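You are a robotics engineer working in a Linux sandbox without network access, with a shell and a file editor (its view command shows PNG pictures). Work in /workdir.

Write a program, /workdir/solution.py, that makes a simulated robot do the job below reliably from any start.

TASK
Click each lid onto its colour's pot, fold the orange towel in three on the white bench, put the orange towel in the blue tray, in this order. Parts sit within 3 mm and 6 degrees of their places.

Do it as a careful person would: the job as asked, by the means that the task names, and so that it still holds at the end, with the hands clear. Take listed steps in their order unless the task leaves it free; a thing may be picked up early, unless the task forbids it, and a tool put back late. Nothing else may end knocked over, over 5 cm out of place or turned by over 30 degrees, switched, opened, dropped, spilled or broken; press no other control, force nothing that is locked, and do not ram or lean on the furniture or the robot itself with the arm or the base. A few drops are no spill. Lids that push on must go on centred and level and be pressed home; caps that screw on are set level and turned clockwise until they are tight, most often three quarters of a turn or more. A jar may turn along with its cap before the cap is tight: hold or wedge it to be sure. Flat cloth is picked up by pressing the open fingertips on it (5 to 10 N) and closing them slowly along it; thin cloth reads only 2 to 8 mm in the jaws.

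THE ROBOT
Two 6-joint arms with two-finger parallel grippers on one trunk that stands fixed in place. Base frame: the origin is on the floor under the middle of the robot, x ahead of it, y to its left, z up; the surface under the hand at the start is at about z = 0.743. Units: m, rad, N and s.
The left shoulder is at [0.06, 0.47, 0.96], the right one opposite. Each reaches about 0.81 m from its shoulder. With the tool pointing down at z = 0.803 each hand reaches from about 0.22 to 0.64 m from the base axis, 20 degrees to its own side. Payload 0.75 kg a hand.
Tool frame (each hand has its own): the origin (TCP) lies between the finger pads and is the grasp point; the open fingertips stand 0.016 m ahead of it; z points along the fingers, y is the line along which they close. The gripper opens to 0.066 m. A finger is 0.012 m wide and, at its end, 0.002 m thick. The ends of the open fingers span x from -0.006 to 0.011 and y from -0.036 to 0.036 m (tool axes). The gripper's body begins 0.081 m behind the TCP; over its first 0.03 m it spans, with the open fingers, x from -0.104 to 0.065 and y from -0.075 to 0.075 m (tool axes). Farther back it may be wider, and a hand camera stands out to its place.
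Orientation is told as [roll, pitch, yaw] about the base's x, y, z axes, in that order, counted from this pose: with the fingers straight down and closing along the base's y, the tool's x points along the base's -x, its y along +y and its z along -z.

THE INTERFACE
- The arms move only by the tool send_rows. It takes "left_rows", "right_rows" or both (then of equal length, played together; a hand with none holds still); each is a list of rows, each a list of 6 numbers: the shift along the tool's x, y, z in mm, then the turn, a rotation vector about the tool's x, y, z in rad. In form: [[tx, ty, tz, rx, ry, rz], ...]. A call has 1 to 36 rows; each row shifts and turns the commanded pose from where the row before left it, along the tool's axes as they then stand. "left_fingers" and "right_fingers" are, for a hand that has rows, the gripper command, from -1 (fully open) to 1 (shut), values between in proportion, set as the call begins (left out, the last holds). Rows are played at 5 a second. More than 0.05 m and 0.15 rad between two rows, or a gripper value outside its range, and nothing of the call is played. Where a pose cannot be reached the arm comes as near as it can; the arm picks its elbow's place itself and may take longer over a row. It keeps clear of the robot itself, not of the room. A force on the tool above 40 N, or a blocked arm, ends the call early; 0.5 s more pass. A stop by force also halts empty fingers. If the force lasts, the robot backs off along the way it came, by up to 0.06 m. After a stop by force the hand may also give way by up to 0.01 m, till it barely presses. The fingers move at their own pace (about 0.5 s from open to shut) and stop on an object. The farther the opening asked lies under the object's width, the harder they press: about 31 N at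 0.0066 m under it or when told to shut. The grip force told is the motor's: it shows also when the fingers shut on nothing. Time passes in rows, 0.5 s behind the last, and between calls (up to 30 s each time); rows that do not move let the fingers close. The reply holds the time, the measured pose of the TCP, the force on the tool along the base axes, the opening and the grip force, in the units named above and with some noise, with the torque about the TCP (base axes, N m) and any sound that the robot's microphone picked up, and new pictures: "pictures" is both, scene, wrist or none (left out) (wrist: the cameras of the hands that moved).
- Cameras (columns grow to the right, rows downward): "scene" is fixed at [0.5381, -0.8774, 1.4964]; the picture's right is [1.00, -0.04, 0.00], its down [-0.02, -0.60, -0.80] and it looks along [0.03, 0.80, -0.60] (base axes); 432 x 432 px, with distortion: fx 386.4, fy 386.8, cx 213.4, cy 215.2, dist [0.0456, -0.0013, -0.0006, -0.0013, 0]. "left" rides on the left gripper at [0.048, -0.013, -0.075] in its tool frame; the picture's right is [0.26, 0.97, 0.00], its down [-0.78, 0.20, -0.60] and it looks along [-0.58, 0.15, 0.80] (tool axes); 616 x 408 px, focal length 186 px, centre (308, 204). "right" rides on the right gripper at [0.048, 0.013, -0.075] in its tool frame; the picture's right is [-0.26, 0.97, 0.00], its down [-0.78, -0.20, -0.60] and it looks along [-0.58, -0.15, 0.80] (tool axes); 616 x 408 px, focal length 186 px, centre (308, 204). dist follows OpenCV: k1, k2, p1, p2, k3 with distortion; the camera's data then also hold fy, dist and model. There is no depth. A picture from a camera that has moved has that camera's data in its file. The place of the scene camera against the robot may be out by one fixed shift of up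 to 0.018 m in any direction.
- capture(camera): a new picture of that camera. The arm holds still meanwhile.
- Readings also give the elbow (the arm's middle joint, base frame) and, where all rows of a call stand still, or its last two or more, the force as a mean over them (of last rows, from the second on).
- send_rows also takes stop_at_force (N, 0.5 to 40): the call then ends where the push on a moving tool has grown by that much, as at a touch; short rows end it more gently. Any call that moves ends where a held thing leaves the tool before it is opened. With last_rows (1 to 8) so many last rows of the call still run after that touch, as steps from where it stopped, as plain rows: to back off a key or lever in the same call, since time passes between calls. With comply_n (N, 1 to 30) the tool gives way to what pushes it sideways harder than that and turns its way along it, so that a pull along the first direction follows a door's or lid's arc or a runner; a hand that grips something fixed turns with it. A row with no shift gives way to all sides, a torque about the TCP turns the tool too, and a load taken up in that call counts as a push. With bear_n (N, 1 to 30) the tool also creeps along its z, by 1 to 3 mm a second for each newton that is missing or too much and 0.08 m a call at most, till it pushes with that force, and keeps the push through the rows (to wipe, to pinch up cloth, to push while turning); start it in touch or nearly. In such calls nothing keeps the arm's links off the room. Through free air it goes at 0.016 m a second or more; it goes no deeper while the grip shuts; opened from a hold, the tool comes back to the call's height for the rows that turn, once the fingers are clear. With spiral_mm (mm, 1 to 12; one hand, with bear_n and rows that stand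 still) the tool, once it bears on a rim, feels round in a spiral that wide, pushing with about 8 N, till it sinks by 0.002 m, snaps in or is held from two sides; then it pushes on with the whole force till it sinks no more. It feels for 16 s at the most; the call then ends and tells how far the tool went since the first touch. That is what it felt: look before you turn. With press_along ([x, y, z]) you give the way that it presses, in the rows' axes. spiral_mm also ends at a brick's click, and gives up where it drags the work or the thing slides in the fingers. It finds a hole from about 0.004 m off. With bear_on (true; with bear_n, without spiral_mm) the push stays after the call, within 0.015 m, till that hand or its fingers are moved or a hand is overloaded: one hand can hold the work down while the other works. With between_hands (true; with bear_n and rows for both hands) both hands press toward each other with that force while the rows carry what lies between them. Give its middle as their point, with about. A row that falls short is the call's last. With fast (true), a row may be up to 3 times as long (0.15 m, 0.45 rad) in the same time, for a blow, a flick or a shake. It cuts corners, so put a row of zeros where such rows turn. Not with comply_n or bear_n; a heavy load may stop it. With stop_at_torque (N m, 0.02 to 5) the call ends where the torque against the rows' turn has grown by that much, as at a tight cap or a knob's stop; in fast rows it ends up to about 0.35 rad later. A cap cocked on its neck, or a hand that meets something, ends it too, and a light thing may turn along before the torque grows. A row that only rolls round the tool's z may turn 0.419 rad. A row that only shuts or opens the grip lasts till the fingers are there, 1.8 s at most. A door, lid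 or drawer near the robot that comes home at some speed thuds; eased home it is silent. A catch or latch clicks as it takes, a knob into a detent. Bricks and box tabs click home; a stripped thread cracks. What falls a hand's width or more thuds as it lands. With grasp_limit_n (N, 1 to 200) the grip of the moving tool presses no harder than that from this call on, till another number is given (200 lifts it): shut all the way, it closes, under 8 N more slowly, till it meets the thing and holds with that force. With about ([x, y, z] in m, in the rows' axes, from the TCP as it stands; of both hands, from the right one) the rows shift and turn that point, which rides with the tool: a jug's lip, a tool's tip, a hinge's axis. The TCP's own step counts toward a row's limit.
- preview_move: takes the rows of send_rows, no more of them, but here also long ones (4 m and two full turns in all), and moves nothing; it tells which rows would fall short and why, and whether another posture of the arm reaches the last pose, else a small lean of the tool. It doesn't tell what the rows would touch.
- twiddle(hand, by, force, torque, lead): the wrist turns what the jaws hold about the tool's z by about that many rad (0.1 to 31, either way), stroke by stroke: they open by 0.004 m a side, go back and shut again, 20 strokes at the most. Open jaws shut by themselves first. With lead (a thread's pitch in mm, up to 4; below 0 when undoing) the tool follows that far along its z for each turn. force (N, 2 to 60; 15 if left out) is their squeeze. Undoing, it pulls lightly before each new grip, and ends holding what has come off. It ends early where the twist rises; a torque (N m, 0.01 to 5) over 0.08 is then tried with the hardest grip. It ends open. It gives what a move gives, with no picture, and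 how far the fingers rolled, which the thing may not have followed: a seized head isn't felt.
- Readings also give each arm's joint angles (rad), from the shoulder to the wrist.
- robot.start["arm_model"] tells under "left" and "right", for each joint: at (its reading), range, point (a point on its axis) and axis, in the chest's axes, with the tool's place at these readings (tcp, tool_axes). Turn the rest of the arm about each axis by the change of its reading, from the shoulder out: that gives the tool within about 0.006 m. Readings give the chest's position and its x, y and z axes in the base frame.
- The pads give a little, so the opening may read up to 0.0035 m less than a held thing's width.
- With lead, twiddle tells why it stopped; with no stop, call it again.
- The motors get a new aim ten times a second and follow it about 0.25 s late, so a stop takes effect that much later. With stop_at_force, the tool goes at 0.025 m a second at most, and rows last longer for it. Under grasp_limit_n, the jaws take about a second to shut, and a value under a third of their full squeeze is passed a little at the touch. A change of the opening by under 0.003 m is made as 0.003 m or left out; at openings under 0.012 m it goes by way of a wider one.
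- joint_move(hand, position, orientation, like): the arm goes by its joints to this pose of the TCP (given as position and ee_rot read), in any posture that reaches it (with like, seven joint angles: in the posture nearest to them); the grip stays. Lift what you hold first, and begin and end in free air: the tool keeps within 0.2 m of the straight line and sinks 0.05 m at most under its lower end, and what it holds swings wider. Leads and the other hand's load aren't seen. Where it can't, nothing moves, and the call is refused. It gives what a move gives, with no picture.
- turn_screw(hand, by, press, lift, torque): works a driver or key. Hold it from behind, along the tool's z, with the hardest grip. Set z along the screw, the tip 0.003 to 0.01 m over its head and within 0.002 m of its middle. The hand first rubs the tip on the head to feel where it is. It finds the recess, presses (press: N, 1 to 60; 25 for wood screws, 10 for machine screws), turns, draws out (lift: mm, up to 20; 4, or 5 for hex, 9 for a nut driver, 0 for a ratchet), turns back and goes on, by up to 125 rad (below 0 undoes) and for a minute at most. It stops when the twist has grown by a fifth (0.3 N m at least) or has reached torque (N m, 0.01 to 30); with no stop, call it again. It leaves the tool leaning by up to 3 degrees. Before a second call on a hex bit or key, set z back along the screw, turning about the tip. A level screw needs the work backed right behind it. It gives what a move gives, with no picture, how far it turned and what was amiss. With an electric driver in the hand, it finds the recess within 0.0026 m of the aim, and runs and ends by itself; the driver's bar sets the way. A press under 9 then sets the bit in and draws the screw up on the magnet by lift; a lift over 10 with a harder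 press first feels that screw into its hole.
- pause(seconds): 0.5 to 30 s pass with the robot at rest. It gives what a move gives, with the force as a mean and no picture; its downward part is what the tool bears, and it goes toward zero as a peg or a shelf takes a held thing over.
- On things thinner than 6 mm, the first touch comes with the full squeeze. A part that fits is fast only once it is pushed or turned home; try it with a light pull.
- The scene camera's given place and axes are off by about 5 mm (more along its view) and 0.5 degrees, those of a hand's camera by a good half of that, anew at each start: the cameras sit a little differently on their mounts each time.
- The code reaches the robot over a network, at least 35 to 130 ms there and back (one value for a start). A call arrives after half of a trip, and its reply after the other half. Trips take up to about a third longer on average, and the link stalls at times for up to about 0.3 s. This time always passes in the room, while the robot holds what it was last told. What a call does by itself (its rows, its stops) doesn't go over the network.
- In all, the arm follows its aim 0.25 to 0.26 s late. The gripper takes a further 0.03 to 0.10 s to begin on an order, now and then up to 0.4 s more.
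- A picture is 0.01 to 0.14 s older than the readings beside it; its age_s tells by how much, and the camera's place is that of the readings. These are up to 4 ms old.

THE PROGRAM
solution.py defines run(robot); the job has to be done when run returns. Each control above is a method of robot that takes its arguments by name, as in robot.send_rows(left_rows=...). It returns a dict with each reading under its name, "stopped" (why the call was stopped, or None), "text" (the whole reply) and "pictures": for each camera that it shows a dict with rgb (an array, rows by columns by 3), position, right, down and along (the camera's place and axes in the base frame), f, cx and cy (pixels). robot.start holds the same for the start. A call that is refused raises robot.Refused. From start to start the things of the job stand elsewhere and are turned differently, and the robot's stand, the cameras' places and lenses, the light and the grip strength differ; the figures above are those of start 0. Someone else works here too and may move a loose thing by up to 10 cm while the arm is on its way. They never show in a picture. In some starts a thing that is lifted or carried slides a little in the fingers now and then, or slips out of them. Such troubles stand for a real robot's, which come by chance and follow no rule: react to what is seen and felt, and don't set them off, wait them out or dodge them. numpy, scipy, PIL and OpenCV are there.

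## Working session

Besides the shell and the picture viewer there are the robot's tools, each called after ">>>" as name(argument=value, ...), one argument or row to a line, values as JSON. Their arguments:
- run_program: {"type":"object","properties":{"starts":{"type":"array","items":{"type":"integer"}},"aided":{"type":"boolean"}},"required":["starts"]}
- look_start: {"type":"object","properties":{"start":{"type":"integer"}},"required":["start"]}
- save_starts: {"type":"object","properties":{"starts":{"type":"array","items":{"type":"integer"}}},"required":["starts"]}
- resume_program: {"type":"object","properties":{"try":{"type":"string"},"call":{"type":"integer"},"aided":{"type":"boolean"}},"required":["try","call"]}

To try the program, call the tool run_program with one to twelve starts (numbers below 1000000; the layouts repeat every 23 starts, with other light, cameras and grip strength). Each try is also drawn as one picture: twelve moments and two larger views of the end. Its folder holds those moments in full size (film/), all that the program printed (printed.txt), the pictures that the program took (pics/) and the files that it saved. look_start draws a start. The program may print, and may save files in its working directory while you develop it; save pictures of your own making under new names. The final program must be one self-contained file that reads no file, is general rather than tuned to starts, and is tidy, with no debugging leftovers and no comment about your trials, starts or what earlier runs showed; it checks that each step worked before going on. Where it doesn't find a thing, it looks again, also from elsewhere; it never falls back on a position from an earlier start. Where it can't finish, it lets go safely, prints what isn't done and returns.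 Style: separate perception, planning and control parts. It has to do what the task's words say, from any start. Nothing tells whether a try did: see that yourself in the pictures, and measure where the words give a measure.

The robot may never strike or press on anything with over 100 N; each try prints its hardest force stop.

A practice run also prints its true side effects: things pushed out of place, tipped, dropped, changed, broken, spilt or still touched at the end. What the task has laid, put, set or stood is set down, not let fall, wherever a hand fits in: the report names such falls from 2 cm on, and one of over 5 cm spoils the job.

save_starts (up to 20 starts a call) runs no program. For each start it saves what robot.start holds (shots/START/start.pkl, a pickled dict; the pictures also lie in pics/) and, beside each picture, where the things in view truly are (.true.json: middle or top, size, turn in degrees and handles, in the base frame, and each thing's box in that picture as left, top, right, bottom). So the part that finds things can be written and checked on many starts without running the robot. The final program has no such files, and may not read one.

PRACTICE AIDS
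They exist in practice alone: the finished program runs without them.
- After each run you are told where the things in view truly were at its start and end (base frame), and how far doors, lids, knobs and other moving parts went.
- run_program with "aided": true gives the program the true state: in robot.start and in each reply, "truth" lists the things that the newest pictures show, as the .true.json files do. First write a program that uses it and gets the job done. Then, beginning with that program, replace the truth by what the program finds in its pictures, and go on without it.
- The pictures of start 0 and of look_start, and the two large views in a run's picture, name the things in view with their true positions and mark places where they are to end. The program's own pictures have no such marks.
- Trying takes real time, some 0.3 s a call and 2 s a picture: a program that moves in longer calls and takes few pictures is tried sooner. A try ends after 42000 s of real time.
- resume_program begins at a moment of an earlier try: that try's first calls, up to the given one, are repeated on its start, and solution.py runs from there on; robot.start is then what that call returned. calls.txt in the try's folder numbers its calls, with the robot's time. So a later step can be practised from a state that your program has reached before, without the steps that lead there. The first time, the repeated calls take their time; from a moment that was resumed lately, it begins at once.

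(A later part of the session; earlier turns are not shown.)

```bash
cd /workdir; grep -A200 'SEE heap' runs/012_start1/log.txt | cut -c1-200; for s in 3 4 14; do echo $s; grep  'SEE\|False\|STOP\|cost\|put_back' runs/012_start$s/log.txt | cut -c1-200; done
```

```text
#124 157s SEE heap 0.25 0.077 [[0.406, 0.058, 0.002], [0.479, 0.111, 0.029], [0.579, 0.072, 0.002], [0.485, -0.117, 0.003]] [0.192, 0.094, 0.111, 0.211]
#124 157s cost 7.568424150226112
#126 162s     r z 2.9 F [-8. -8. 13.] op 0.0352 l z 4.5 F [-1.  0. 13.] op 0.0352
#127 163s     r z 3.1 F [-2. -0.  5.] op 0.0350 l z 4.4 F [ 7. -5.  8.] op 0.0348
#128 169s     r z 3.0 F [-3. -2.  4.] op 0.0022 l z 4.3 F [-1.  0.  9.] op 0.0064
#129 170s < pinch True
#131 180s < carry True
#135 182s TEXT right hand out of reach, approached as far as the arm can: row 2 (row 2: joint 2 at its end (1 is at the shoulder); short by 0.022 m and 0.0 rad)
#140 190s SEE lay0 0.63 0.043 [[0.389, -0.048, 0.005], [0.534, 0.198, 0.002], [0.701, 0.102, 0.002], [0.708, -0.121, 0.002]] [0.327, 0.286, 0.193, 0.223]
#140 190s cost 0.7363888883007204
#141 195s STOPPED stopped in row 21 (right hand): the force on the tool passed its limit at 41 N (the readings are from after the stop); the commanded pose is now the measured one
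#142 196s     r z 10.6 F [-8. -9.  2.] op 0.0350 l z 9.2 F [12. -8. -4.] op 0.0350
#143 197s     r z 11.7 F [ 8. 11. -4.] op 0.0350 l z 9.1 F [10. -6. -5.] op 0.0350
#144 198s     r z 12.1 F [ 7.  9. -4.] op 0.0000 l z 9.3 F [ 7. -4. -4.] op 0.0000
#145 199s < pinch False
#154 211s SEE lay1 0.64 0.043 [[0.384, -0.044, 0.002], [0.534, 0.199, 0.002], [0.701, 0.102, 0.002], [0.708, -0.121, 0.002]] [0.333, 0.286, 0.193, 0.223]
#154 211s cost inf
#159 218s SEE fold0 0.64 0.043 [[0.384, -0.044, 0.002], [0.534, 0.199, 0.002], [0.701, 0.102, 0.002], [0.708, -0.121, 0.002]] [0.333, 0.286, 0.193, 0.223]
#159 218s cost 0.4824068013254385
#161 225s     r z 2.7 F [ -6. -10.  10.] op 0.0352 l z 1.7 F [ 1. -1.  6.] op 0.0350
#162 226s     r z 2.8 F [-1. -2.  2.] op 0.0350 l z 1.6 F [-1.  0.  8.] op 0.0352
#163 227s     r z 2.8 F [2. 2. 3.] op 0.0000 l z 1.6 F [ 3. -3. 10.] op 0.0018
#164 228s < pinch False
#173 240s SEE fold1 0.69 0.042 [[0.373, -0.033, 0.002], [0.531, 0.207, 0.002], [0.701, 0.102, 0.002], [0.71, -0.121, 0.002]] [0.348, 0.287, 0.2, 0.223]
#173 240s cost 0.3078094291746143
#175 245s     r z 5.7 F [-5. -5. 17.] op 0.0504
#176 246s     r z 5.6 F [8. 7. 9.] op 0.0497
#177 252s     r z 5.6 F [-0. -2. 11.] op 0.0033
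#178 253s < pinch True
#179 260s < carry True
#187 272s SEE tray 0.39 0.051 [[0.406, -0.308, 0.006], [0.412, -0.15, 0.002], [0.66, -0.207, 0.002], [0.513, -0.224, 0.006]] [0.136, 0.158, 0.254, 0.148]
3
#133 172s SEE heap 0.28 0.054 [[0.387, 0.092, 0.003], [0.488, 0.17, 0.038], [0.559, 0.129, 0.003], [0.499, -0.05, 0.004]] [0.181, 0.132, 0.089, 0.189]
#133 172s cost 5.218158938214529
#149 208s SEE lay0 0.77 0.034 [[0.3, -0.107, 0.005], [0.359, 0.088, 0.022], [0.681, 0.151, 0.003], [0.68, -0.137, 0.004]] [0.381, 0.204, 0.329, 0.288]
#149 208s cost 2.217677065600676
#154 221s STOPPED stopped in row 3 (right hand): the held thing left the tool; the commanded pose is now the measured one
#154 221s < pinch False
#163 232s SEE lay1 0.78 0.032 [[0.297, -0.102, 0.007], [0.357, 0.086, 0.004], [0.681, 0.15, 0.002], [0.672, -0.142, 0.003]] [0.377, 0.197, 0.33, 0.292]
#163 232s cost 0.5261860718807392
#178 260s SEE fold0 0.47 0.029 [[0.286, -0.098, 0.008], [0.358, 0.087, 0.005], [0.471, 0.133, 0.017], [0.47, -0.137, 0.014]] [0.188, 0.199, 0.123, 0.27]
#178 260s cost 7.016509346979821
#183 276s < pinch False
#192 288s SEE fold1 0.49 0.025 [[0.279, -0.094, 0.005], [0.347, 0.085, 0.004], [0.466, 0.13, 0.013], [0.471, -0.139, 0.006]] [0.197, 0.191, 0.128, 0.269]
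#192 288s cost 0.06565259858065718
#206 321s SEE tray 0.26 0.049 [[0.482, -0.282, 0.006], [0.472, -0.183, 0.017], [0.557, -0.277, 0.015], [0.306, -0.27, 0.022]] [0.177, 0.1, 0.127, 0.251]
4
#64 81s > put_back yellow
14
#160 195s SEE heap 0.28 0.061 [[0.365, 0.039, 0.003], [0.481, 0.131, 0.003], [0.535, 0.06, 0.003], [0.418, -0.109, 0.003]] [0.157, 0.148, 0.089, 0.206]
#160 195s cost 6.077849810161274
#176 229s SEE lay0 0.78 0.035 [[0.286, -0.082, 0.012], [0.385, 0.16, 0.004], [0.684, 0.144, 0.004], [0.654, -0.131, 0.004]] [0.371, 0.262, 0.299, 0.277]
#176 229s cost 0.6671135141848245
#181 236s < pinch False
#190 242s SEE lay1 0.78 0.035 [[0.286, -0.082, 0.012], [0.385, 0.16, 0.004], [0.684, 0.144, 0.004], [0.654, -0.131, 0.004]] [0.371, 0.262, 0.299, 0.277]
#190 242s cost 0.6118211881049626
#195 249s < pinch False
#204 255s SEE fold0 0.78 0.035 [[0.286, -0.082, 0.012], [0.385, 0.16, 0.004], [0.684, 0.144, 0.004], [0.654, -0.131, 0.004]] [0.371, 0.262, 0.299, 0.277]
#204 255s cost 0.30375410686749416
#209 261s < pinch False
#218 265s SEE fold1 0.78 0.035 [[0.286, -0.082, 0.012], [0.385, 0.16, 0.004], [0.684, 0.144, 0.004], [0.654, -0.131, 0.004]] [0.371, 0.262, 0.299, 0.277]
#218 265s cost 0.0992030950658391
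#223 272s < pinch False
#231 278s SEE tray 0.78 0.035 [[0.286, -0.082, 0.012], [0.385, 0.16, 0.004], [0.684, 0.144, 0.004], [0.654, -0.131, 0.004]] [0.371, 0.262, 0.299, 0.277]
```

```bash
cd /workdir && wc -l src/*.py dev/*.py && ls runs
```

```text
    25 src/00_head.py
   150 src/10_kinematics.py
   121 src/20_camera.py
   143 src/30_fitting.py
   186 src/40_things.py
    87 src/45_survey.py
    63 src/55_planning.py
    90 src/57_cloth_planning.py
   184 src/60_control.py
    52 src/65_lookout.py
   169 src/70_lids.py
    39 src/75_hands.py
    39 dev/basic.py
    50 dev/blockgeo.py
     8 dev/ed.py
    42 dev/exp1.py
    14 dev/exp2.py
    38 dev/exp3.py
    56 dev/exp4.py
    10 dev/exp5.py
    10 dev/exp6.py
    40 dev/exp7.py
    19 dev/fing.py
    27 dev/fing2.py
    32 dev/fitkin.py
    29 dev/fric.py
    15 dev/hues.py
    31 dev/lib.py
    18 dev/mont.py
    26 dev/montage.py
     7 dev/plot.py
    16 dev/stiff.py
    15 dev/t_bench.py
    11 dev/t_bench2.py
    49 dev/t_cal.py
    15 dev/t_cal2.py
    22 dev/t_cal3.py
    28 dev/t_geo.py
     8 dev/t_spot.py
    14 dev/t_tray.py
    10 dev/t_tw0.py
    51 dev/trace.py
  2059 total
002_start1
004_start0
005_start0
005_start1
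005_start10
005_start2
006_start6
007_start10
007_start19
007_start3
008_start0
008_start2
009_start0
009_start2
010_start0
011_start0
011_start15
011_start4
012_start1
012_start14
012_start3
012_start4
```

```bash
cd /workdir && cat src/00_head.py src/10_kinematics.py src/20_camera.py src/30_fitting.py
```

```text
import itertools
from dataclasses import dataclass
from typing import Callable

import cv2
import numpy as np
from scipy import ndimage
from scipy.linalg import block_diag
from scipy.optimize import least_squares
from scipy.spatial.transform import Rotation

NOMINAL_BENCH_Z, BENCH_HALF = 0.743, np.array([0.35, 0.6])

HUES = {"red": (-3, 17), "orange": (27, 12), "yellow": (51, 12), "green": (132, 28), "blue": (224, 22),
        "purple": (292, 28)}
LID_COLOURS = ("red", "yellow", "green", "blue", "purple")

LID_RADIUS, LID_HEIGHT = 0.0243, 0.016
POT_RIM_RADIUS, POT_RIM_WIDTH, POT_HEIGHT = 0.02025, 0.002, 0.054
POT_SPOTS = 0.055 * np.array([[0, 0, 0], [1, 1, 0], [-1, 1, 0], [-1, -1, 0], [1, -1, 0]])
SEATED_LID_TOP = 0.057
BLOCK_HALF, BLOCK_THICKNESS = np.array([0.085, 0.085]), 0.0175
TRAY_HALF, TRAY_HEIGHT, TRAY_FLOOR, TRAY_FOOT_INSET = np.array([0.184, 0.104]), 0.035, 0.004, 0.004


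# ======================================================================================
# Geometry and arm kinematics
# ======================================================================================

UP = np.array([0.0, 0.0, 1.0])
FINGERS_DOWN = np.diag([-1.0, 1.0, -1.0])


def unit(v):
    v = np.asarray(v, float)
    return v / np.maximum(np.linalg.norm(v, axis=-1, keepdims=True), 1e-12)


def turn(vector):
    return cv2.Rodrigues(np.asarray(vector, float).reshape(3))[0]


def turn_vector(matrix):
    return Rotation.from_matrix(matrix).as_rotvec()


def turn_y(angle):
    c, s = np.cos(angle), np.sin(angle)
    return np.array([[c, 0, s], [0, 1, 0], [-s, 0, c]])


def turn_z(angle):
    c, s = np.cos(angle), np.sin(angle)
    return np.array([[c, -s, 0], [s, c, 0], [0, 0, 1]])


def turn_between(a, b):
    """The smallest rotation that takes direction a to direction b."""
    a, b = unit(a), unit(b)
    axis = np.cross(a, b)
    return turn(unit(axis) * np.arctan2(np.linalg.norm(axis), a @ b))


def wrap(angle, period=2 * np.pi):
    return (angle + period / 2) % period - period / 2


def heading(v):
    return float(np.arctan2(v[1], v[0]))


def direction(angle):
    return np.array([np.cos(angle), np.sin(angle)])


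def across(v):
    return np.array([-v[1], v[0]])


def at_height(point, z):
    return np.array([point[0], point[1], z], float)


def distance(a, b):
    return float(np.linalg.norm(np.asarray(a) - np.asarray(b)))


@dataclass
class Pose:
    position: np.ndarray
    axes: np.ndarray

    def __iter__(self):
        return iter((self.position, self.axes))

    def place(self, points):
        return self.position + np.asarray(points) @ self.axes.T

    def local(self, points):
        return (np.asarray(points) - self.position) @ self.axes

    def carry(self, inner):
        return Pose(self.place(inner.position), self.axes @ inner.axes)

    def relative(self, other):
        return Pose(self.local(other.position), self.axes.T @ other.axes)

    def shifted(self, shift):
        return Pose(self.position + shift, self.axes)

    def raised(self, height):
        return self.shifted(UP * height)

    def toward(self, other, share):
        return Pose(self.position + share * (other.position - self.position),
                    self.axes @ turn(share * turn_vector(self.axes.T @ other.axes)))


def span(a, b):
    """The length of the move between two poses; a turn counts as the shift that takes as long."""
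    return max(distance(a.position, b.position), 0.333 * np.linalg.norm(turn_vector(a.axes.T @ b.axes)), 1e-6)


class Kinematics:
    """A six-joint arm with a spherical wrist; the left arm mirrors the right one."""

    UPPER_ARM, ELBOW_OFFSET, FOREARM, HAND = 0.3, 0.05955, 0.3, 0.1998

    def __init__(self, side, model, chest):
        self.side = side
        self.shoulder = np.round(np.array(chest) + model["point"][1], 3)
        self.limits = np.delete(np.array(model["range"]), 2, axis=0)

    def frames(self, q):
        """Joint axes, points on them, and the tool's position and axes."""
        s = -self.side
        upper = turn_z(s * q[0]) @ turn_y(q[1])
        elbow = self.shoulder + upper @ [self.ELBOW_OFFSET, 0, self.UPPER_ARM]
        fore = upper @ turn_y(q[2]) @ turn_z(s * q[3])
        wrist = elbow + fore[:, 2] * self.FOREARM
        tool = fore @ turn_y(q[4]) @ turn_z(s * q[5])
        axes = np.array([s * UP, upper[:, 1], upper[:, 1], s * fore[:, 2], fore[:, 1], s * tool[:, 2]])
        points = np.array([self.shoulder, self.shoulder, elbow, wrist, wrist, wrist])
        return axes, points, wrist + tool[:, 2] * self.HAND, tool

    def forward(self, q):
        return self.frames(q)[2:]

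    def jacobian(self, q):
        axes, points, tcp, _ = self.frames(q)
        return np.vstack([np.cross(axes, tcp - points).T, axes.T])

    def stretch(self, position, axes):
        return distance(position - axes[:, 2] * self.HAND, self.shoulder)

    def inverse(self, position, axes):
        """Joint angles with the elbow up and the wrist bent down."""
        s = -self.side
        w = position - axes[:, 2] * self.HAND - self.shoulder
        a, b = np.hypot(self.UPPER_ARM, self.ELBOW_OFFSET), self.FOREARM
        kink = np.arctan2(self.ELBOW_OFFSET, self.UPPER_ARM)
        bend = np.arccos(np.clip((w @ w - a * a - b * b) / (2 * a * b), -1, 1))
        lift = np.arctan2(np.hypot(w[0], w[1]), w[2]) - np.arctan2(b * np.sin(bend), a + b * np.cos(bend))
        hand = (turn_z(heading(w)) @ turn_y(lift + bend)).T @ axes
        return np.array([s * heading(w), lift - kink, bend + kink, s * heading(hand[:, 2]),
                         np.arccos(np.clip(hand[2, 2], -1, 1)), s * np.arctan2(hand[2, 1], -hand[2, 0])])

    def margin(self, position, axes):
        """How far, in rad, the joints stay from their ends at this pose; below 0 it is out of reach."""
        q = self.inverse(position, axes)
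        beyond = self.stretch(position, axes) - np.hypot(self.UPPER_ARM, self.ELBOW_OFFSET) - self.FOREARM
        elbow = q[2] - np.arctan2(self.ELBOW_OFFSET, self.UPPER_ARM) - 0.2 - 10 * max(beyond, 0)
        return min(np.min(q - self.limits[:, 0]), np.min(self.limits[:, 1] - q), elbow, q[4] - 0.1)


# ======================================================================================
# Perception: pictures and colours
# ======================================================================================

class Picture:
    """One picture with its camera model and white-balanced colours."""

    def __init__(self, data, white=None):
        self.rgb = np.asarray(data["rgb"], np.float32)
        self.position = np.array(data["position"], float)
        self.axes = Rotation.from_matrix(np.column_stack([data["right"], data["down"], data["along"]])).as_matrix()
        self.focal = np.array([data["f"], data.get("fy", data["f"])], float)
        self.centre = np.array([data["cx"], data["cy"]], float) - 0.5
        self.dist = np.array(data.get("dist", np.zeros(5)), float)
        self.white = self.bench_colour() if white is None else white
        self.colour = np.minimum(self.rgb / self.white, 255 / self.white.max()).astype(np.float32)
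        self.hidden = np.zeros(self.rgb.shape[:2], np.float32)
        self.camera, self.mounting = None, None

    def bench_colour(self):
        """The colour that the white bench has in this picture."""
        x, y = np.meshgrid(np.linspace(0.33, 0.85, 60), np.linspace(-0.2, 0.55, 80))
        pixels = self.project(np.stack([x, y, np.full_like(x, NOMINAL_BENCH_Z)], -1).reshape(-1, 3))
        values = sample(self.rgb, pixels[self.shows(pixels)])
        floor = values.min(1)
        values = values[floor >= 0.7 * np.percentile(floor, 92)]
        unclipped = values[values.max(1) < 250]
        tint = np.median(unit(unclipped if len(unclipped) > 30 else values), axis=0)
        return tint * np.median(np.linalg.norm(values, axis=1))

    def project(self, points):
        local = (np.asarray(points) - self.position) @ self.axes
        xy = local[..., :2] / np.maximum(local[..., 2:], 1e-3)
        if self.dist.any():
            k1, k2, p1, p2, k3 = self.dist
            x, y = np.clip(xy[..., 0], -1.5, 1.5), np.clip(xy[..., 1], -1.5, 1.5)
            r2 = x * x + y * y
            gain = 1 + r2 * (k1 + r2 * (k2 + r2 * k3))
            xy = np.stack([x * gain + 2 * p1 * x * y + p2 * (r2 + 2 * x * x),
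                           y * gain + 2 * p2 * x * y + p1 * (r2 + 2 * y * y)], -1)
        return xy * self.focal + self.centre

    def rays(self, pixels):
        xy = (np.asarray(pixels, float) - self.centre) / self.focal
        if self.dist.any():
            xy = cv2.undistortPoints(xy.reshape(-1, 1, 2), np.eye(3), self.dist).reshape(xy.shape)
        return unit(np.concatenate([xy, np.ones_like(xy[..., :1])], -1) @ self.axes.T)

    def on_plane(self, pixels, point, normal=UP):
        rays = self.rays(pixels)
        reach = (np.asarray(point) - self.position) @ normal / np.minimum(rays @ normal, -1e-3)
        return self.position + rays * reach[..., None]

    def shows(self, pixels, border=1):
        size = np.array(self.rgb.shape[1::-1])
        return np.all((pixels >= border) & (pixels <= size - 1 - border), axis=-1)


def sample(image, pixels):
    """Interpolated image values at an array of (column, row) places; zero outside."""
    pixels = np.asarray(pixels, np.float32)
    flat = np.clip(pixels.reshape(-1, 2), -1e4, 1e4)
    grid = np.concatenate([flat, np.zeros((1024 - len(flat) % 1024, 2), np.float32)]).reshape(-1, 1024, 2)
    values = cv2.remap(image, grid, None, cv2.INTER_LINEAR, borderMode=cv2.BORDER_CONSTANT)
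    return values.reshape((-1,) + image.shape[2:])[:len(flat)].reshape(pixels.shape[:-1] + image.shape[2:])


def hsv(colour):
    """Hue in degrees, saturation and value of an array of colours."""
    flat = np.ascontiguousarray(colour, np.float32).reshape(-1, 1, 3)
    return np.moveaxis(cv2.cvtColor(flat, cv2.COLOR_RGB2HSV).reshape(colour.shape), -1, 0)


def has_hue(colour, name, least_saturation=0.3, least_value=0.2):
    hue, saturation, value = hsv(colour)
    middle, width = HUES[name]
    return (np.abs(wrap(hue - middle, 360)) < width) & (saturation > least_saturation) & (value > least_value)


def purity(colour, name):
    """How purely each pixel shows a hue, whatever its brightness; zero on anything grey."""
    pure = cv2.cvtColor(np.float32([[[HUES[name][0] % 360, 1, 1]]]), cv2.COLOR_HSV2RGB)[0, 0]
    return np.maximum(colour @ unit(pure - pure.mean()).astype(np.float32) / (colour.max(-1) + 0.1), 0)


def disc(radius):
    return cv2.getStructuringElement(cv2.MORPH_ELLIPSE, (2 * int(round(radius)) + 1,) * 2)


def morph(mask, operation, radius):
    return cv2.morphologyEx(mask.astype(np.uint8), operation, disc(radius)) > 0


def regions(mask, least_area=1):
    """The connected parts of a mask, largest first."""
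    count, labels, stats, _ = cv2.connectedComponentsWithStats(mask.astype(np.uint8))
    order = sorted(range(1, count), key=lambda k: -stats[k, cv2.CC_STAT_AREA])
    return [labels == k for k in order if stats[k, cv2.CC_STAT_AREA] >= least_area]


class TopView:
    """A picture redrawn from straight above for things at one height; columns run along x, rows along y."""

    def __init__(self, picture, z, low=(0.15, -0.7), high=(1.0, 1.05), cell=0.002):
        self.low, self.cell, self.z = np.array(low, float), cell, z
        x, y = np.meshgrid(*[a + cell * np.arange(round((b - a) / cell)) for a, b in zip(low, high)])
        self.grid = np.stack([x, y], -1)
        pixels = picture.project(np.stack([x, y, np.full_like(x, z)], -1))
        self.colour = sample(picture.colour, pixels)
        self.seen = sample(1 - picture.hidden, pixels) > 0.99

    def place(self, cells):
        return self.low + np.asarray(cells, float) * self.cell

    def cells(self, places):
        return (np.asarray(places, float)[..., :2] - self.low) / self.cell

    def at(self, image, places):
        return sample(np.asarray(image, np.float32), self.cells(places))


# ======================================================================================
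# Perception: fitting known outlines to a picture
# ======================================================================================

LOOSE = [0.04, 0.04, 0.03, 0.08, 0.08, 0.08]
LEVEL = [0.04, 0.04, 0.004, 0.007, 0.007, 0.1]
IN_HAND = [0.004, 0.004, 0.004, 0.05, 0.05, 0.001]


@dataclass
class Contour:
    """Points on an outline in the thing's own frame, and the detector that finds them in a picture."""
    points: np.ndarray
    tangents: np.ndarray
    outward: np.ndarray
    detect: Callable


@dataclass
class Fit(Pose):
    """A fitted pose, its covariance, and for each contour how many of its points were confirmed."""
    covariance: np.ndarray = None
    support: np.ndarray = None


def peak_of(response, steps):
    """For each row, the place and height of its highest inner peak."""
    inner = response[:, 1:-1]
    peaks = np.where((inner >= response[:, :-2]) & (inner >= response[:, 2:]), inner, 0)
    rows, k = np.arange(len(response)), peaks.argmax(1)
    before, top, after = response[rows, k], response[rows, k + 1], response[rows, k + 2]
    between = np.clip(0.5 * (after - before) / np.maximum(2 * top - before - after, 1e-9), -0.5, 0.5)
    return steps[k + 1] + between * (steps[1] - steps[0]), peaks[rows, k]


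def step_detector(picture, channel, least, hidden=None):
    """Finds where a channel falls off most steeply outward, and there the place where the two colours mix evenly."""
    smooth = cv2.GaussianBlur(np.asarray(channel, np.float32), (0, 0), 0.8)
    clear = 1 - (picture.hidden if hidden is None else np.maximum(picture.hidden, hidden))

    def detect(pixels, normals, reach, _):
        steps = np.arange(-reach, reach + 0.01, 0.5)
        line = pixels[:, None] + normals[:, None] * steps[:, None]
        fall = sample(smooth, line - 1.5 * normals[:, None]) - sample(smooth, line + 1.5 * normals[:, None])
        offsets, strength = peak_of(fall, steps)
        edges = pixels + normals * offsets[:, None]
        profile = sample(picture.colour, edges[:, None] + normals[:, None] * np.linspace(-2.25, 2.25, 10)[:, None])
        profile = profile - profile[:, -1:]
        inside = np.sum(profile * profile[:, :1], -1) / (np.sum(profile[:, :1] ** 2, -1) + 1e-6)
        offsets = offsets + np.clip(0.5 * np.clip(inside, 0, 1).sum(1) - 2.5, -1, 1)
        return offsets, (strength > least) & (sample(clear, edges) > 0.99)
    return detect


def ridge_detector(channel, hidden, width, least):
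    """Finds the middle of a bright line of the given width in metres."""
    smooth = cv2.GaussianBlur(np.asarray(channel, np.float32), (0, 0), 0.7)

    def detect(pixels, normals, reach, pixels_per_metre):
        steps = np.arange(-reach, reach + 0.01, 0.5)
        line = pixels[:, None] + normals[:, None] * steps[:, None]
        side = (normals * np.maximum(width * pixels_per_metre, 2.0)[:, None])[:, None]
        middle = (sample(smooth, line - side / 4) + sample(smooth, line) + sample(smooth, line + side / 4)) / 3
        rise = middle - np.maximum(sample(smooth, line - side), sample(smooth, line + side))
        offsets, strength = peak_of(middle * (ndimage.maximum_filter1d(rise, 3) > least), steps)
        return offsets, (strength > 0) & (sample(1 - hidden, pixels + normals * offsets[:, None]) > 0.99)
    return detect


def match_contour(picture, contour, pose, reach):
    """Edge pixels found near a contour, their normals, and which of them count."""
    points = pose.place(contour.points)
    pixels = picture.project(points)
    tangents = picture.project(points + 1e-4 * contour.tangents @ pose.axes.T) - pixels
    normals = unit(tangents[:, ::-1] * [1, -1])
    scale = np.sum((picture.project(points + 1e-4 * contour.outward @ pose.axes.T) - pixels) * normals, 1) / 1e-4
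    normals *= np.sign(scale)[:, None]
    offsets, found = contour.detect(pixels, normals, reach, np.abs(scale))
    edges = pixels + normals * offsets[:, None]
    return edges, normals, found & picture.shows(edges, 5)


def search_reaches(picture, guess, doubt):
    """Search ranges in pixels that narrow from the guess's uncertainty in metres to the edge's own blur."""
    return np.geomspace(np.clip(doubt * picture.focal[0] / distance(guess.position, picture.position), 5, 45), 2.5, 7)


def fit_outline(picture, shape, guess, spread, reaches, least_support):
    """Moves a rigid shape from a guessed pose onto the edges in a picture; None if too few edges agree.

    `shape` gives the contours as seen from a viewpoint in the thing's frame, `spread` is the guess's
    uncertainty (three shifts, three turns) and `reaches` are the search ranges of the rounds in pixels.
    """
    pose = Fit(guess.position.copy(), guess.axes.copy())
    prior = np.diag(1 / np.square(spread))
    for reach in reaches:
        contours = shape(pose.local(picture.position))
        edges, normals, found = map(np.concatenate, zip(*[match_contour(picture, c, pose, reach) for c in contours]))
        model = np.concatenate([c.points for c in contours])
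        scale = max(reach / 5, 0.6)
        for _ in range(4):
            points = pose.place(model)
            pixels = picture.project(points)
            miss = np.sum((pixels - edges) * normals, 1)
            slope = np.stack([np.sum((picture.project(points + 1e-5 * e) - pixels) * normals, 1) / 1e-5
                              for e in np.eye(3)], 1)
            jacobian = np.hstack([slope, np.cross(points - pose.position, slope)])
            weighted = jacobian.T * (found / (1 + (miss / scale) ** 2) / (2 * scale) ** 2)
            strayed = np.r_[pose.position - guess.position, turn_vector(pose.axes @ guess.axes.T)]
            pose.covariance = np.linalg.inv(weighted @ jacobian + prior)
            change = -pose.covariance @ (weighted @ miss + prior @ strayed)
            pose.position, pose.axes = pose.position + change[:3], turn(change[3:]) @ pose.axes
    confirmed = np.split(found & (np.abs(miss) < 1.5), np.cumsum([len(c.points) for c in contours])[:-1])
    pose.support = np.array([part.sum() for part in confirmed])
    in_sight = np.sum(picture.shows(pixels, 5) & (sample(picture.hidden, pixels) < 0.01))
    return pose if pose.support.sum() >= max(least_support, 0.5 * in_sight) else None


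def circle(radius, count=48):
    """Points and outward directions round a level circle."""
    angles = np.linspace(0, 2 * np.pi, count, endpoint=False)
    outward = np.stack([np.cos(angles), np.sin(angles), np.zeros(count)], 1)
    return outward * radius, outward


def rectangle(half, count=24, corner=0.02):
    """Points and outward directions along the sides of a level rectangle, without its corners."""
    points, outward = [], []
    for normal in ([1, 0, 0], [0, 1, 0], [-1, 0, 0], [0, -1, 0]):
        along = np.cross(UP, normal) * (at_height(half, 0) - corner)
        points.append(at_height(half, 0) * normal + np.linspace(-1, 1, count)[:, None] * along)
        outward.append(np.tile(np.array(normal, float), (count, 1)))
    return np.concatenate(points), np.concatenate(outward)


def prism_contour(base, height, viewpoint, detect, foot_inset=0.0):
    """The silhouette of an upright prism: its foot where a wall faces the viewer, else its top."""
    points, outward = base
    faces_away = np.sum((viewpoint - points - UP * height) * (outward * height - UP * foot_inset), 1) < 0
    return Contour(points + np.where(faces_away[:, None], UP * height, -foot_inset * outward), np.cross(UP, outward),
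                   outward, detect)
```

```bash
cd /workdir && cat src/40_things.py src/45_survey.py
```

```text
# ======================================================================================
# Perception: the fingers, the tray, the pot block and the lids
# ======================================================================================

FINGER_EDGES = (((-0.002, 0.0331, 0.012), (-0.0186, 0.0368, -0.045), (-1, -1, 0)),
                ((0.0015, 0.0328, 0.016), (0.0075, 0.0328, 0.016), (0, -1, 1)),
                ((0.0095, 0.0355, 0.013), (0.0172, 0.0469, -0.02), (1, 0, 0)))
FINGER_BODY = np.array([(-0.001, 0, 0.016), (0.009, 0, 0.016), (0.009, 0.002, 0.016), (0.023, 0.022, -0.044),
                        (0.023, 0.003, -0.044), (-0.024, 0.004, -0.064), (0.024, 0.003, -0.066),
                        (0.025, 0.05, -0.066), (-0.024, 0.05, -0.066)])


def find_camera_mount(picture):
    """The hand camera's true pose in the tool frame, from the open fingers in a picture given in that frame."""
    detect = step_detector(picture, -np.minimum(picture.colour.max(-1), 0.7), 0.08)
    contours = [Contour(np.linspace(a, b, 14) * side, np.tile(unit(np.subtract(b, a)) * side, (14, 1)),
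                        np.tile(unit(outward) * side, (14, 1)), detect)
                for a, b, outward in FINGER_EDGES for side in ([1, 1, 1], [1, -1, 1])]
    fit = fit_outline(picture, lambda _: contours, Pose(np.zeros(3), np.eye(3)), [0.004] * 3 + [0.004] * 3,
                      (30, 20, 10, 5, 3), 58)
    told = Pose(picture.position, picture.axes)
    return fit.relative(told) if fit else told


def finger_mask(picture, tool, opening):
    """The pixels that the hand's own fingers cover."""
    mask = np.zeros(picture.rgb.shape[:2], np.uint8)
    for side in ([1, 1, 1], [1, -1, 1]):
        pixels = picture.project(tool.place((FINGER_BODY + [0, opening / 2, 0]) * side))
        cv2.fillConvexPoly(mask, cv2.convexHull(np.clip(pixels, -2e4, 2e4).round().astype(np.int32)), 1)
    return morph(mask, cv2.MORPH_DILATE, 3).astype(np.float32)


def lid_mask(picture, lid):
    mask = np.zeros(picture.rgb.shape[:2], np.uint8)
    points = np.concatenate([circle(LID_RADIUS + 0.002)[0] + UP * z for z in (0, LID_HEIGHT)])
    cv2.fillConvexPoly(mask, cv2.convexHull(picture.project(lid.place(points)).round().astype(np.int32)), 1)
    return mask.astype(np.float32)


def spot_bench(picture):
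    """A rough pose of the bench: the rectangle of its size that is white inside and not outside."""
    view = TopView(picture, NOMINAL_BENCH_Z, low=(0.0, -0.9), high=(1.2, 1.3), cell=0.01)
    white = np.where(view.seen, (view.colour.min(-1) > 0.72) & (hsv(view.colour)[1] < 0.15), 0.4).astype(np.float32)
    inner = np.round(2 * BENCH_HALF / view.cell).astype(int) | 1
    best = (0.0, None)
    for yaw in np.arange(-20.0, 21):
        straighten = cv2.getRotationMatrix2D((white.shape[1] / 2, white.shape[0] / 2), yaw, 1)
        straight = cv2.warpAffine(white, straighten, white.shape[::-1], borderValue=0.4) - 0.4
        small, same, large = (cv2.boxFilter(straight, -1, tuple((inner + more).tolist()), normalize=False)
                              for more in (-10, 0, 10))
        score = 2 * same - small - large
        if score.max() > best[0]:
            row, column = np.unravel_index(score.argmax(), score.shape)
            centre = view.place(cv2.invertAffineTransform(straighten) @ [column, row, 1])
            best = (score.max(), Pose(at_height(centre, NOMINAL_BENCH_Z), turn_z(np.radians(yaw))))
    return best[1]


def fit_bench(picture, guess, doubt):
    vivid = morph(np.ptp(picture.colour, axis=-1) > 0.33, cv2.MORPH_DILATE, 3)
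    detect = step_detector(picture, np.clip(picture.colour.min(-1), 0.45, 0.9), 0.08, vivid)
    points, outward = rectangle(BENCH_HALF, 90)
    contours = [Contour(points, np.cross(UP, outward), outward, detect)]
    return fit_outline(picture, lambda _: contours, guess, LOOSE, search_reaches(picture, guess, doubt), 50)


def spot_tray(picture, bench_z):
    """A rough pose of the tray, if the picture shows nearly all of it."""
    view = TopView(picture, bench_z + TRAY_HEIGHT / 2, cell=0.003)
    blue = morph(has_hue(view.colour, "blue", 0.35, 0.3), cv2.MORPH_OPEN, 2)
    for region in regions(blue, 2 * TRAY_HALF.prod() / view.cell ** 2):
        centre, sides, angle = cv2.minAreaRect(view.grid[region].astype(np.float32))
        if np.allclose(sorted(sides), 2 * TRAY_HALF[::-1], atol=0.07):
            return Pose(at_height(centre, bench_z), turn_z(wrap(np.radians(angle + 90 * (sides[0] < sides[1])), np.pi)))
    return None


def fit_tray(picture, guess, doubt):
    detect = step_detector(picture, np.clip(purity(picture.colour, "blue"), 0.1, 0.28), 0.08)
    base = rectangle(TRAY_HALF)
    return fit_outline(picture, lambda viewpoint: [prism_contour(base, TRAY_HEIGHT, viewpoint, detect, TRAY_FOOT_INSET)],
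                       guess, LOOSE, search_reaches(picture, guess, doubt), 40)


def spot_block(picture, bench_z):
    """A rough pose of the block: the five colours in the pots' pattern, on dark wood."""
    view = TopView(picture, bench_z + POT_HEIGHT - 0.008, cell=0.004)
    layers = np.stack([cv2.blur((has_hue(view.colour, name, 0.42, 0.28) & view.seen).astype(np.float32), (7, 7))
                       for name in LID_COLOURS], -1)
    layers = np.maximum(np.sqrt(np.abs(layers)), 0.3 * ~view.seen[..., None])
    wood = cv2.blur(((view.colour.max(-1) < 0.6) & view.seen).astype(np.float32), (35, 35))
    best = (0.0, None)
    for yaw in np.radians(np.arange(0, 90, 5)):
        shifts = np.round(POT_SPOTS @ turn_z(yaw).T / view.cell).astype(int)
        at_spots = np.stack([np.roll(layers, -shift[1::-1], (0, 1)) for shift in shifts])
        score = np.minimum(at_spots.max(0).mean(-1), at_spots.max(-1).mean(0)) * np.minimum(0.5 + 2 * wood, 1)
        if score.max() > best[0]:
            centre = view.grid[np.unravel_index(score.argmax(), score.shape)]
            best = (score.max(), Pose(at_height(centre, bench_z), turn_z(yaw)))
    return best[1] if best[0] > 0.47 else None


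def fit_block(picture, guess, doubt, lids, spread=LOOSE):
    """The block by its outline and, for each pot, its white rim or the top of the lid named in `lids`."""
    value = picture.colour.min(-1)
    vivid = morph(np.ptp(picture.colour, axis=-1) > 0.3, cv2.MORPH_DILATE, 3)
    edge = step_detector(picture, -np.minimum(value, 0.7), 0.12, vivid)
    rim = ridge_detector(value, picture.hidden, POT_RIM_WIDTH, 0.07)
    tops = {pot: step_detector(picture, purity(picture.colour, name), 0.1) for pot, name in lids.items()}

    def shape(viewpoint):
        contours = []
        for pot, spot in enumerate(POT_SPOTS):
            if pot in tops:
                points, outward = circle(LID_RADIUS - 0.0004)
                points = points + at_height(spot, SEATED_LID_TOP)
                far = np.sum((viewpoint - points) * outward, 1) < 0
                contours.append(Contour(points[far], np.cross(UP, outward[far]), outward[far], tops[pot]))
            else:
                points, outward = circle(POT_RIM_RADIUS)
                contours.append(Contour(points + at_height(spot, POT_HEIGHT), np.cross(UP, outward), outward, rim))
        return contours + [prism_contour(rectangle(BLOCK_HALF, 24, 0.006), BLOCK_THICKNESS, viewpoint, edge)]
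    return fit_outline(picture, shape, guess, spread, search_reaches(picture, guess, doubt), 30)


def pot_colours(picture, block):
    """For each lid colour, how much of each pot's mouth shows that colour."""
    mouth = np.concatenate([circle(radius, 16)[0] for radius in (0.004, 0.009, 0.014)])
    pixels = picture.project(block.place(POT_SPOTS[:, None] + mouth + UP * (POT_HEIGHT - 0.003)))
    colour, seen = sample(picture.colour, pixels), sample(1 - picture.hidden, pixels)
    return np.array([(has_hue(colour, name) * seen).mean(1) for name in LID_COLOURS])


def assign_pots(picture, block):
    """Which pot has which colour, if at least four of them show theirs."""
    shares, names = pot_colours(picture, block), range(len(LID_COLOURS))
    pots = max(itertools.permutations(names), key=lambda order: shares[names, order].sum())
    return dict(zip(LID_COLOURS, pots)) if np.sum(shares[names, pots] > 0.3) >= 4 else None


def spot_lid(picture, bench_z, name, block):
    """A rough place of a lid that lies loose on the bench."""
    view = TopView(picture, bench_z + LID_HEIGHT * 0.6)
    mask = morph(has_hue(view.colour, name, 0.25, 0.3) & view.seen, cv2.MORPH_OPEN, 5)
    full = np.pi * (LID_RADIUS / view.cell) ** 2
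    best = (0.0, None)
    for region in regions(mask, 0.45 * full):
        places = view.grid[region]
        centre = at_height(places.mean(0), bench_z)
        if len(places) > 2.4 * full or np.ptp(places, axis=0).max() > 0.095 or hides(picture, block, centre + UP * 0.01):
            continue
        around = view.at(view.colour, centre + circle(0.045)[0])
        on_white = np.mean((around.min(-1) > 0.45) & (hsv(around)[1] < 0.22))
        score = on_white * min(len(places) / full, 1) * purity(view.colour[region], name).mean()
        if on_white > 0.25 and score > best[0]:
            best = (score, centre)
    return best[1]


def hides(picture, block, point):
    """Whether the block with its pots stands between the camera and a point."""
    if block is None:
        return False
    solids = [at_height(BLOCK_HALF, 0) * np.sign(POT_SPOTS[1:])]
    solids += [np.concatenate([circle(LID_RADIUS, 12)[0] + at_height(spot, z) for z in (0.01, 0.065)])
               for spot in POT_SPOTS]
    pixel = tuple(map(float, picture.project(point)))
    return any(cv2.pointPolygonTest(cv2.convexHull(picture.project(block.place(solid)).astype(np.float32)), pixel,
                                    False) >= 0 for solid in solids)


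def cloth_under_fingers(picture, tool):
    """The share of the ground round the open fingertips that the towel covers."""
    spots = np.concatenate([tool.place(FINGERTIP + [0, side * 0.038, 0]) + circle(0.01, 8)[0] for side in (1, -1)])
    return float(has_hue(sample(picture.colour, picture.project(spots)), "orange").mean())


def fit_lid(picture, name, guess, doubt, spread=LEVEL):
    """The pose of a lid, by the middle of its underside."""
    detect = step_detector(picture, purity(picture.colour, name), 0.08)
    base = circle(LID_RADIUS, 64)
    return fit_outline(picture, lambda viewpoint: [prism_contour(base, LID_HEIGHT, viewpoint, detect)],
                       guess, spread, search_reaches(picture, guess, doubt), 18)


# ======================================================================================
# Perception: what all sightings say together
# ======================================================================================

class Survey:
    """One Kalman filter over the bench's height, the places of the rigid things and the cameras' errors."""

    JOINT_ERROR = np.radians([2.5, 1.0, 1.0, 5.0, 2.0, 4.0])
    JOINT_PLAY = np.array([0.003, 0.002, 0.002, 0.006, 0.006, 0.006])

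    def __init__(self):
        self.slots, self.mean, self.covariance = {}, np.zeros(0), np.zeros((0, 0))
        self.assume("height", [NOMINAL_BENCH_Z], [0.01])
        self.assume("scene", np.zeros(6), [0.012] * 3 + [0.008] * 3)

    def __contains__(self, name):
        return name in self.slots

    def __getitem__(self, name):
        return self.mean[self.slots[name]]

    @property
    def bench_z(self):
        return float(self["height"][0])

    def pose(self, name):
        return Pose(at_height(self[name], self.bench_z), turn_z(self[name][2]))

    def assume(self, name, mean, spread):
        """Begins an entry afresh."""
        if name not in self:
            self.slots[name] = len(self.mean) + np.arange(len(mean))
            self.mean, self.covariance = np.r_[self.mean, mean], block_diag(self.covariance, np.eye(len(mean)))
        slots = self.slots[name]
        self.mean[slots] = mean
        self.covariance[slots] = self.covariance[:, slots] = 0
        self.covariance[slots, slots] = np.square(spread)

    def update(self, names, misfit, noise, limit=np.inf):
        """Draws the named entries toward a misfit of zero; False if the misfit is too large to be true."""
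        slots = np.concatenate([self.slots[name] for name in names])
        miss = misfit(self.mean[slots])
        slope = np.zeros((len(miss), len(self.mean)))
        slope[:, slots] = derivative(misfit, self.mean[slots])
        weight = np.linalg.inv(slope @ self.covariance @ slope.T + noise)
        surprise = np.sqrt(miss @ weight @ miss)
        if surprise > limit:
            return False
        gain = self.covariance @ slope.T @ weight / max(1.0, surprise / 3) ** 2
        self.mean = self.mean - gain @ miss
        self.covariance = self.covariance - gain @ slope @ self.covariance
        return True

    def add_arm(self, name, kinematics):
        """An arm's joints are off by degrees, but such that its fingertips are off by millimetres only."""
        self.assume(name, np.zeros(6), self.JOINT_ERROR)
        place = at_height(kinematics.shoulder + [0.45, 0, 0], NOMINAL_BENCH_Z + 0.05)
        slope = kinematics.jacobian(kinematics.inverse(place, FINGERS_DOWN))[:3]
        self.update([name], lambda offsets: slope @ offsets, np.eye(3) * 0.007 ** 2)

    def aim(self, picture):
        picture.position, picture.axes = picture.mounting(self[picture.camera])

    def sight(self, name, picture, fit, loose=True):
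        """Takes in a thing's fitted pose. A loose thing that is not where it was has been moved."""
        seen = Pose(picture.position, picture.axes).relative(fit)

        def misfit(values):
            pose = picture.mounting(values[:6]).carry(seen)
            return np.r_[pose.position - at_height(values[7:9], values[6]), turn_vector(pose.axes @ turn_z(-values[9]))]

        place = np.r_[fit.position[:2], heading(fit.axes[:, 0])]
        play = derivative(misfit, np.r_[self[picture.camera], self.bench_z, place])[:, :6] * self.JOINT_PLAY
        noise = 4 * fit.covariance + play @ play.T + np.diag(np.square([0.0015] * 3 + [0.003] * 3))
        names = [picture.camera, "height", name]
        if name not in self or not self.update(names, misfit, noise, 6.0) and loose:
            self.assume(name, place, [0.1, 0.1, 0.5])
            self.update(names, misfit, noise, 6.0)
        self.aim(picture)
        fit.position, fit.axes = Pose(picture.position, picture.axes).carry(seen)


def derivative(function, values, step=1e-5):
    here = function(values)
    return np.column_stack([(function(values + step * e) - here) / step for e in np.eye(len(values))])
```

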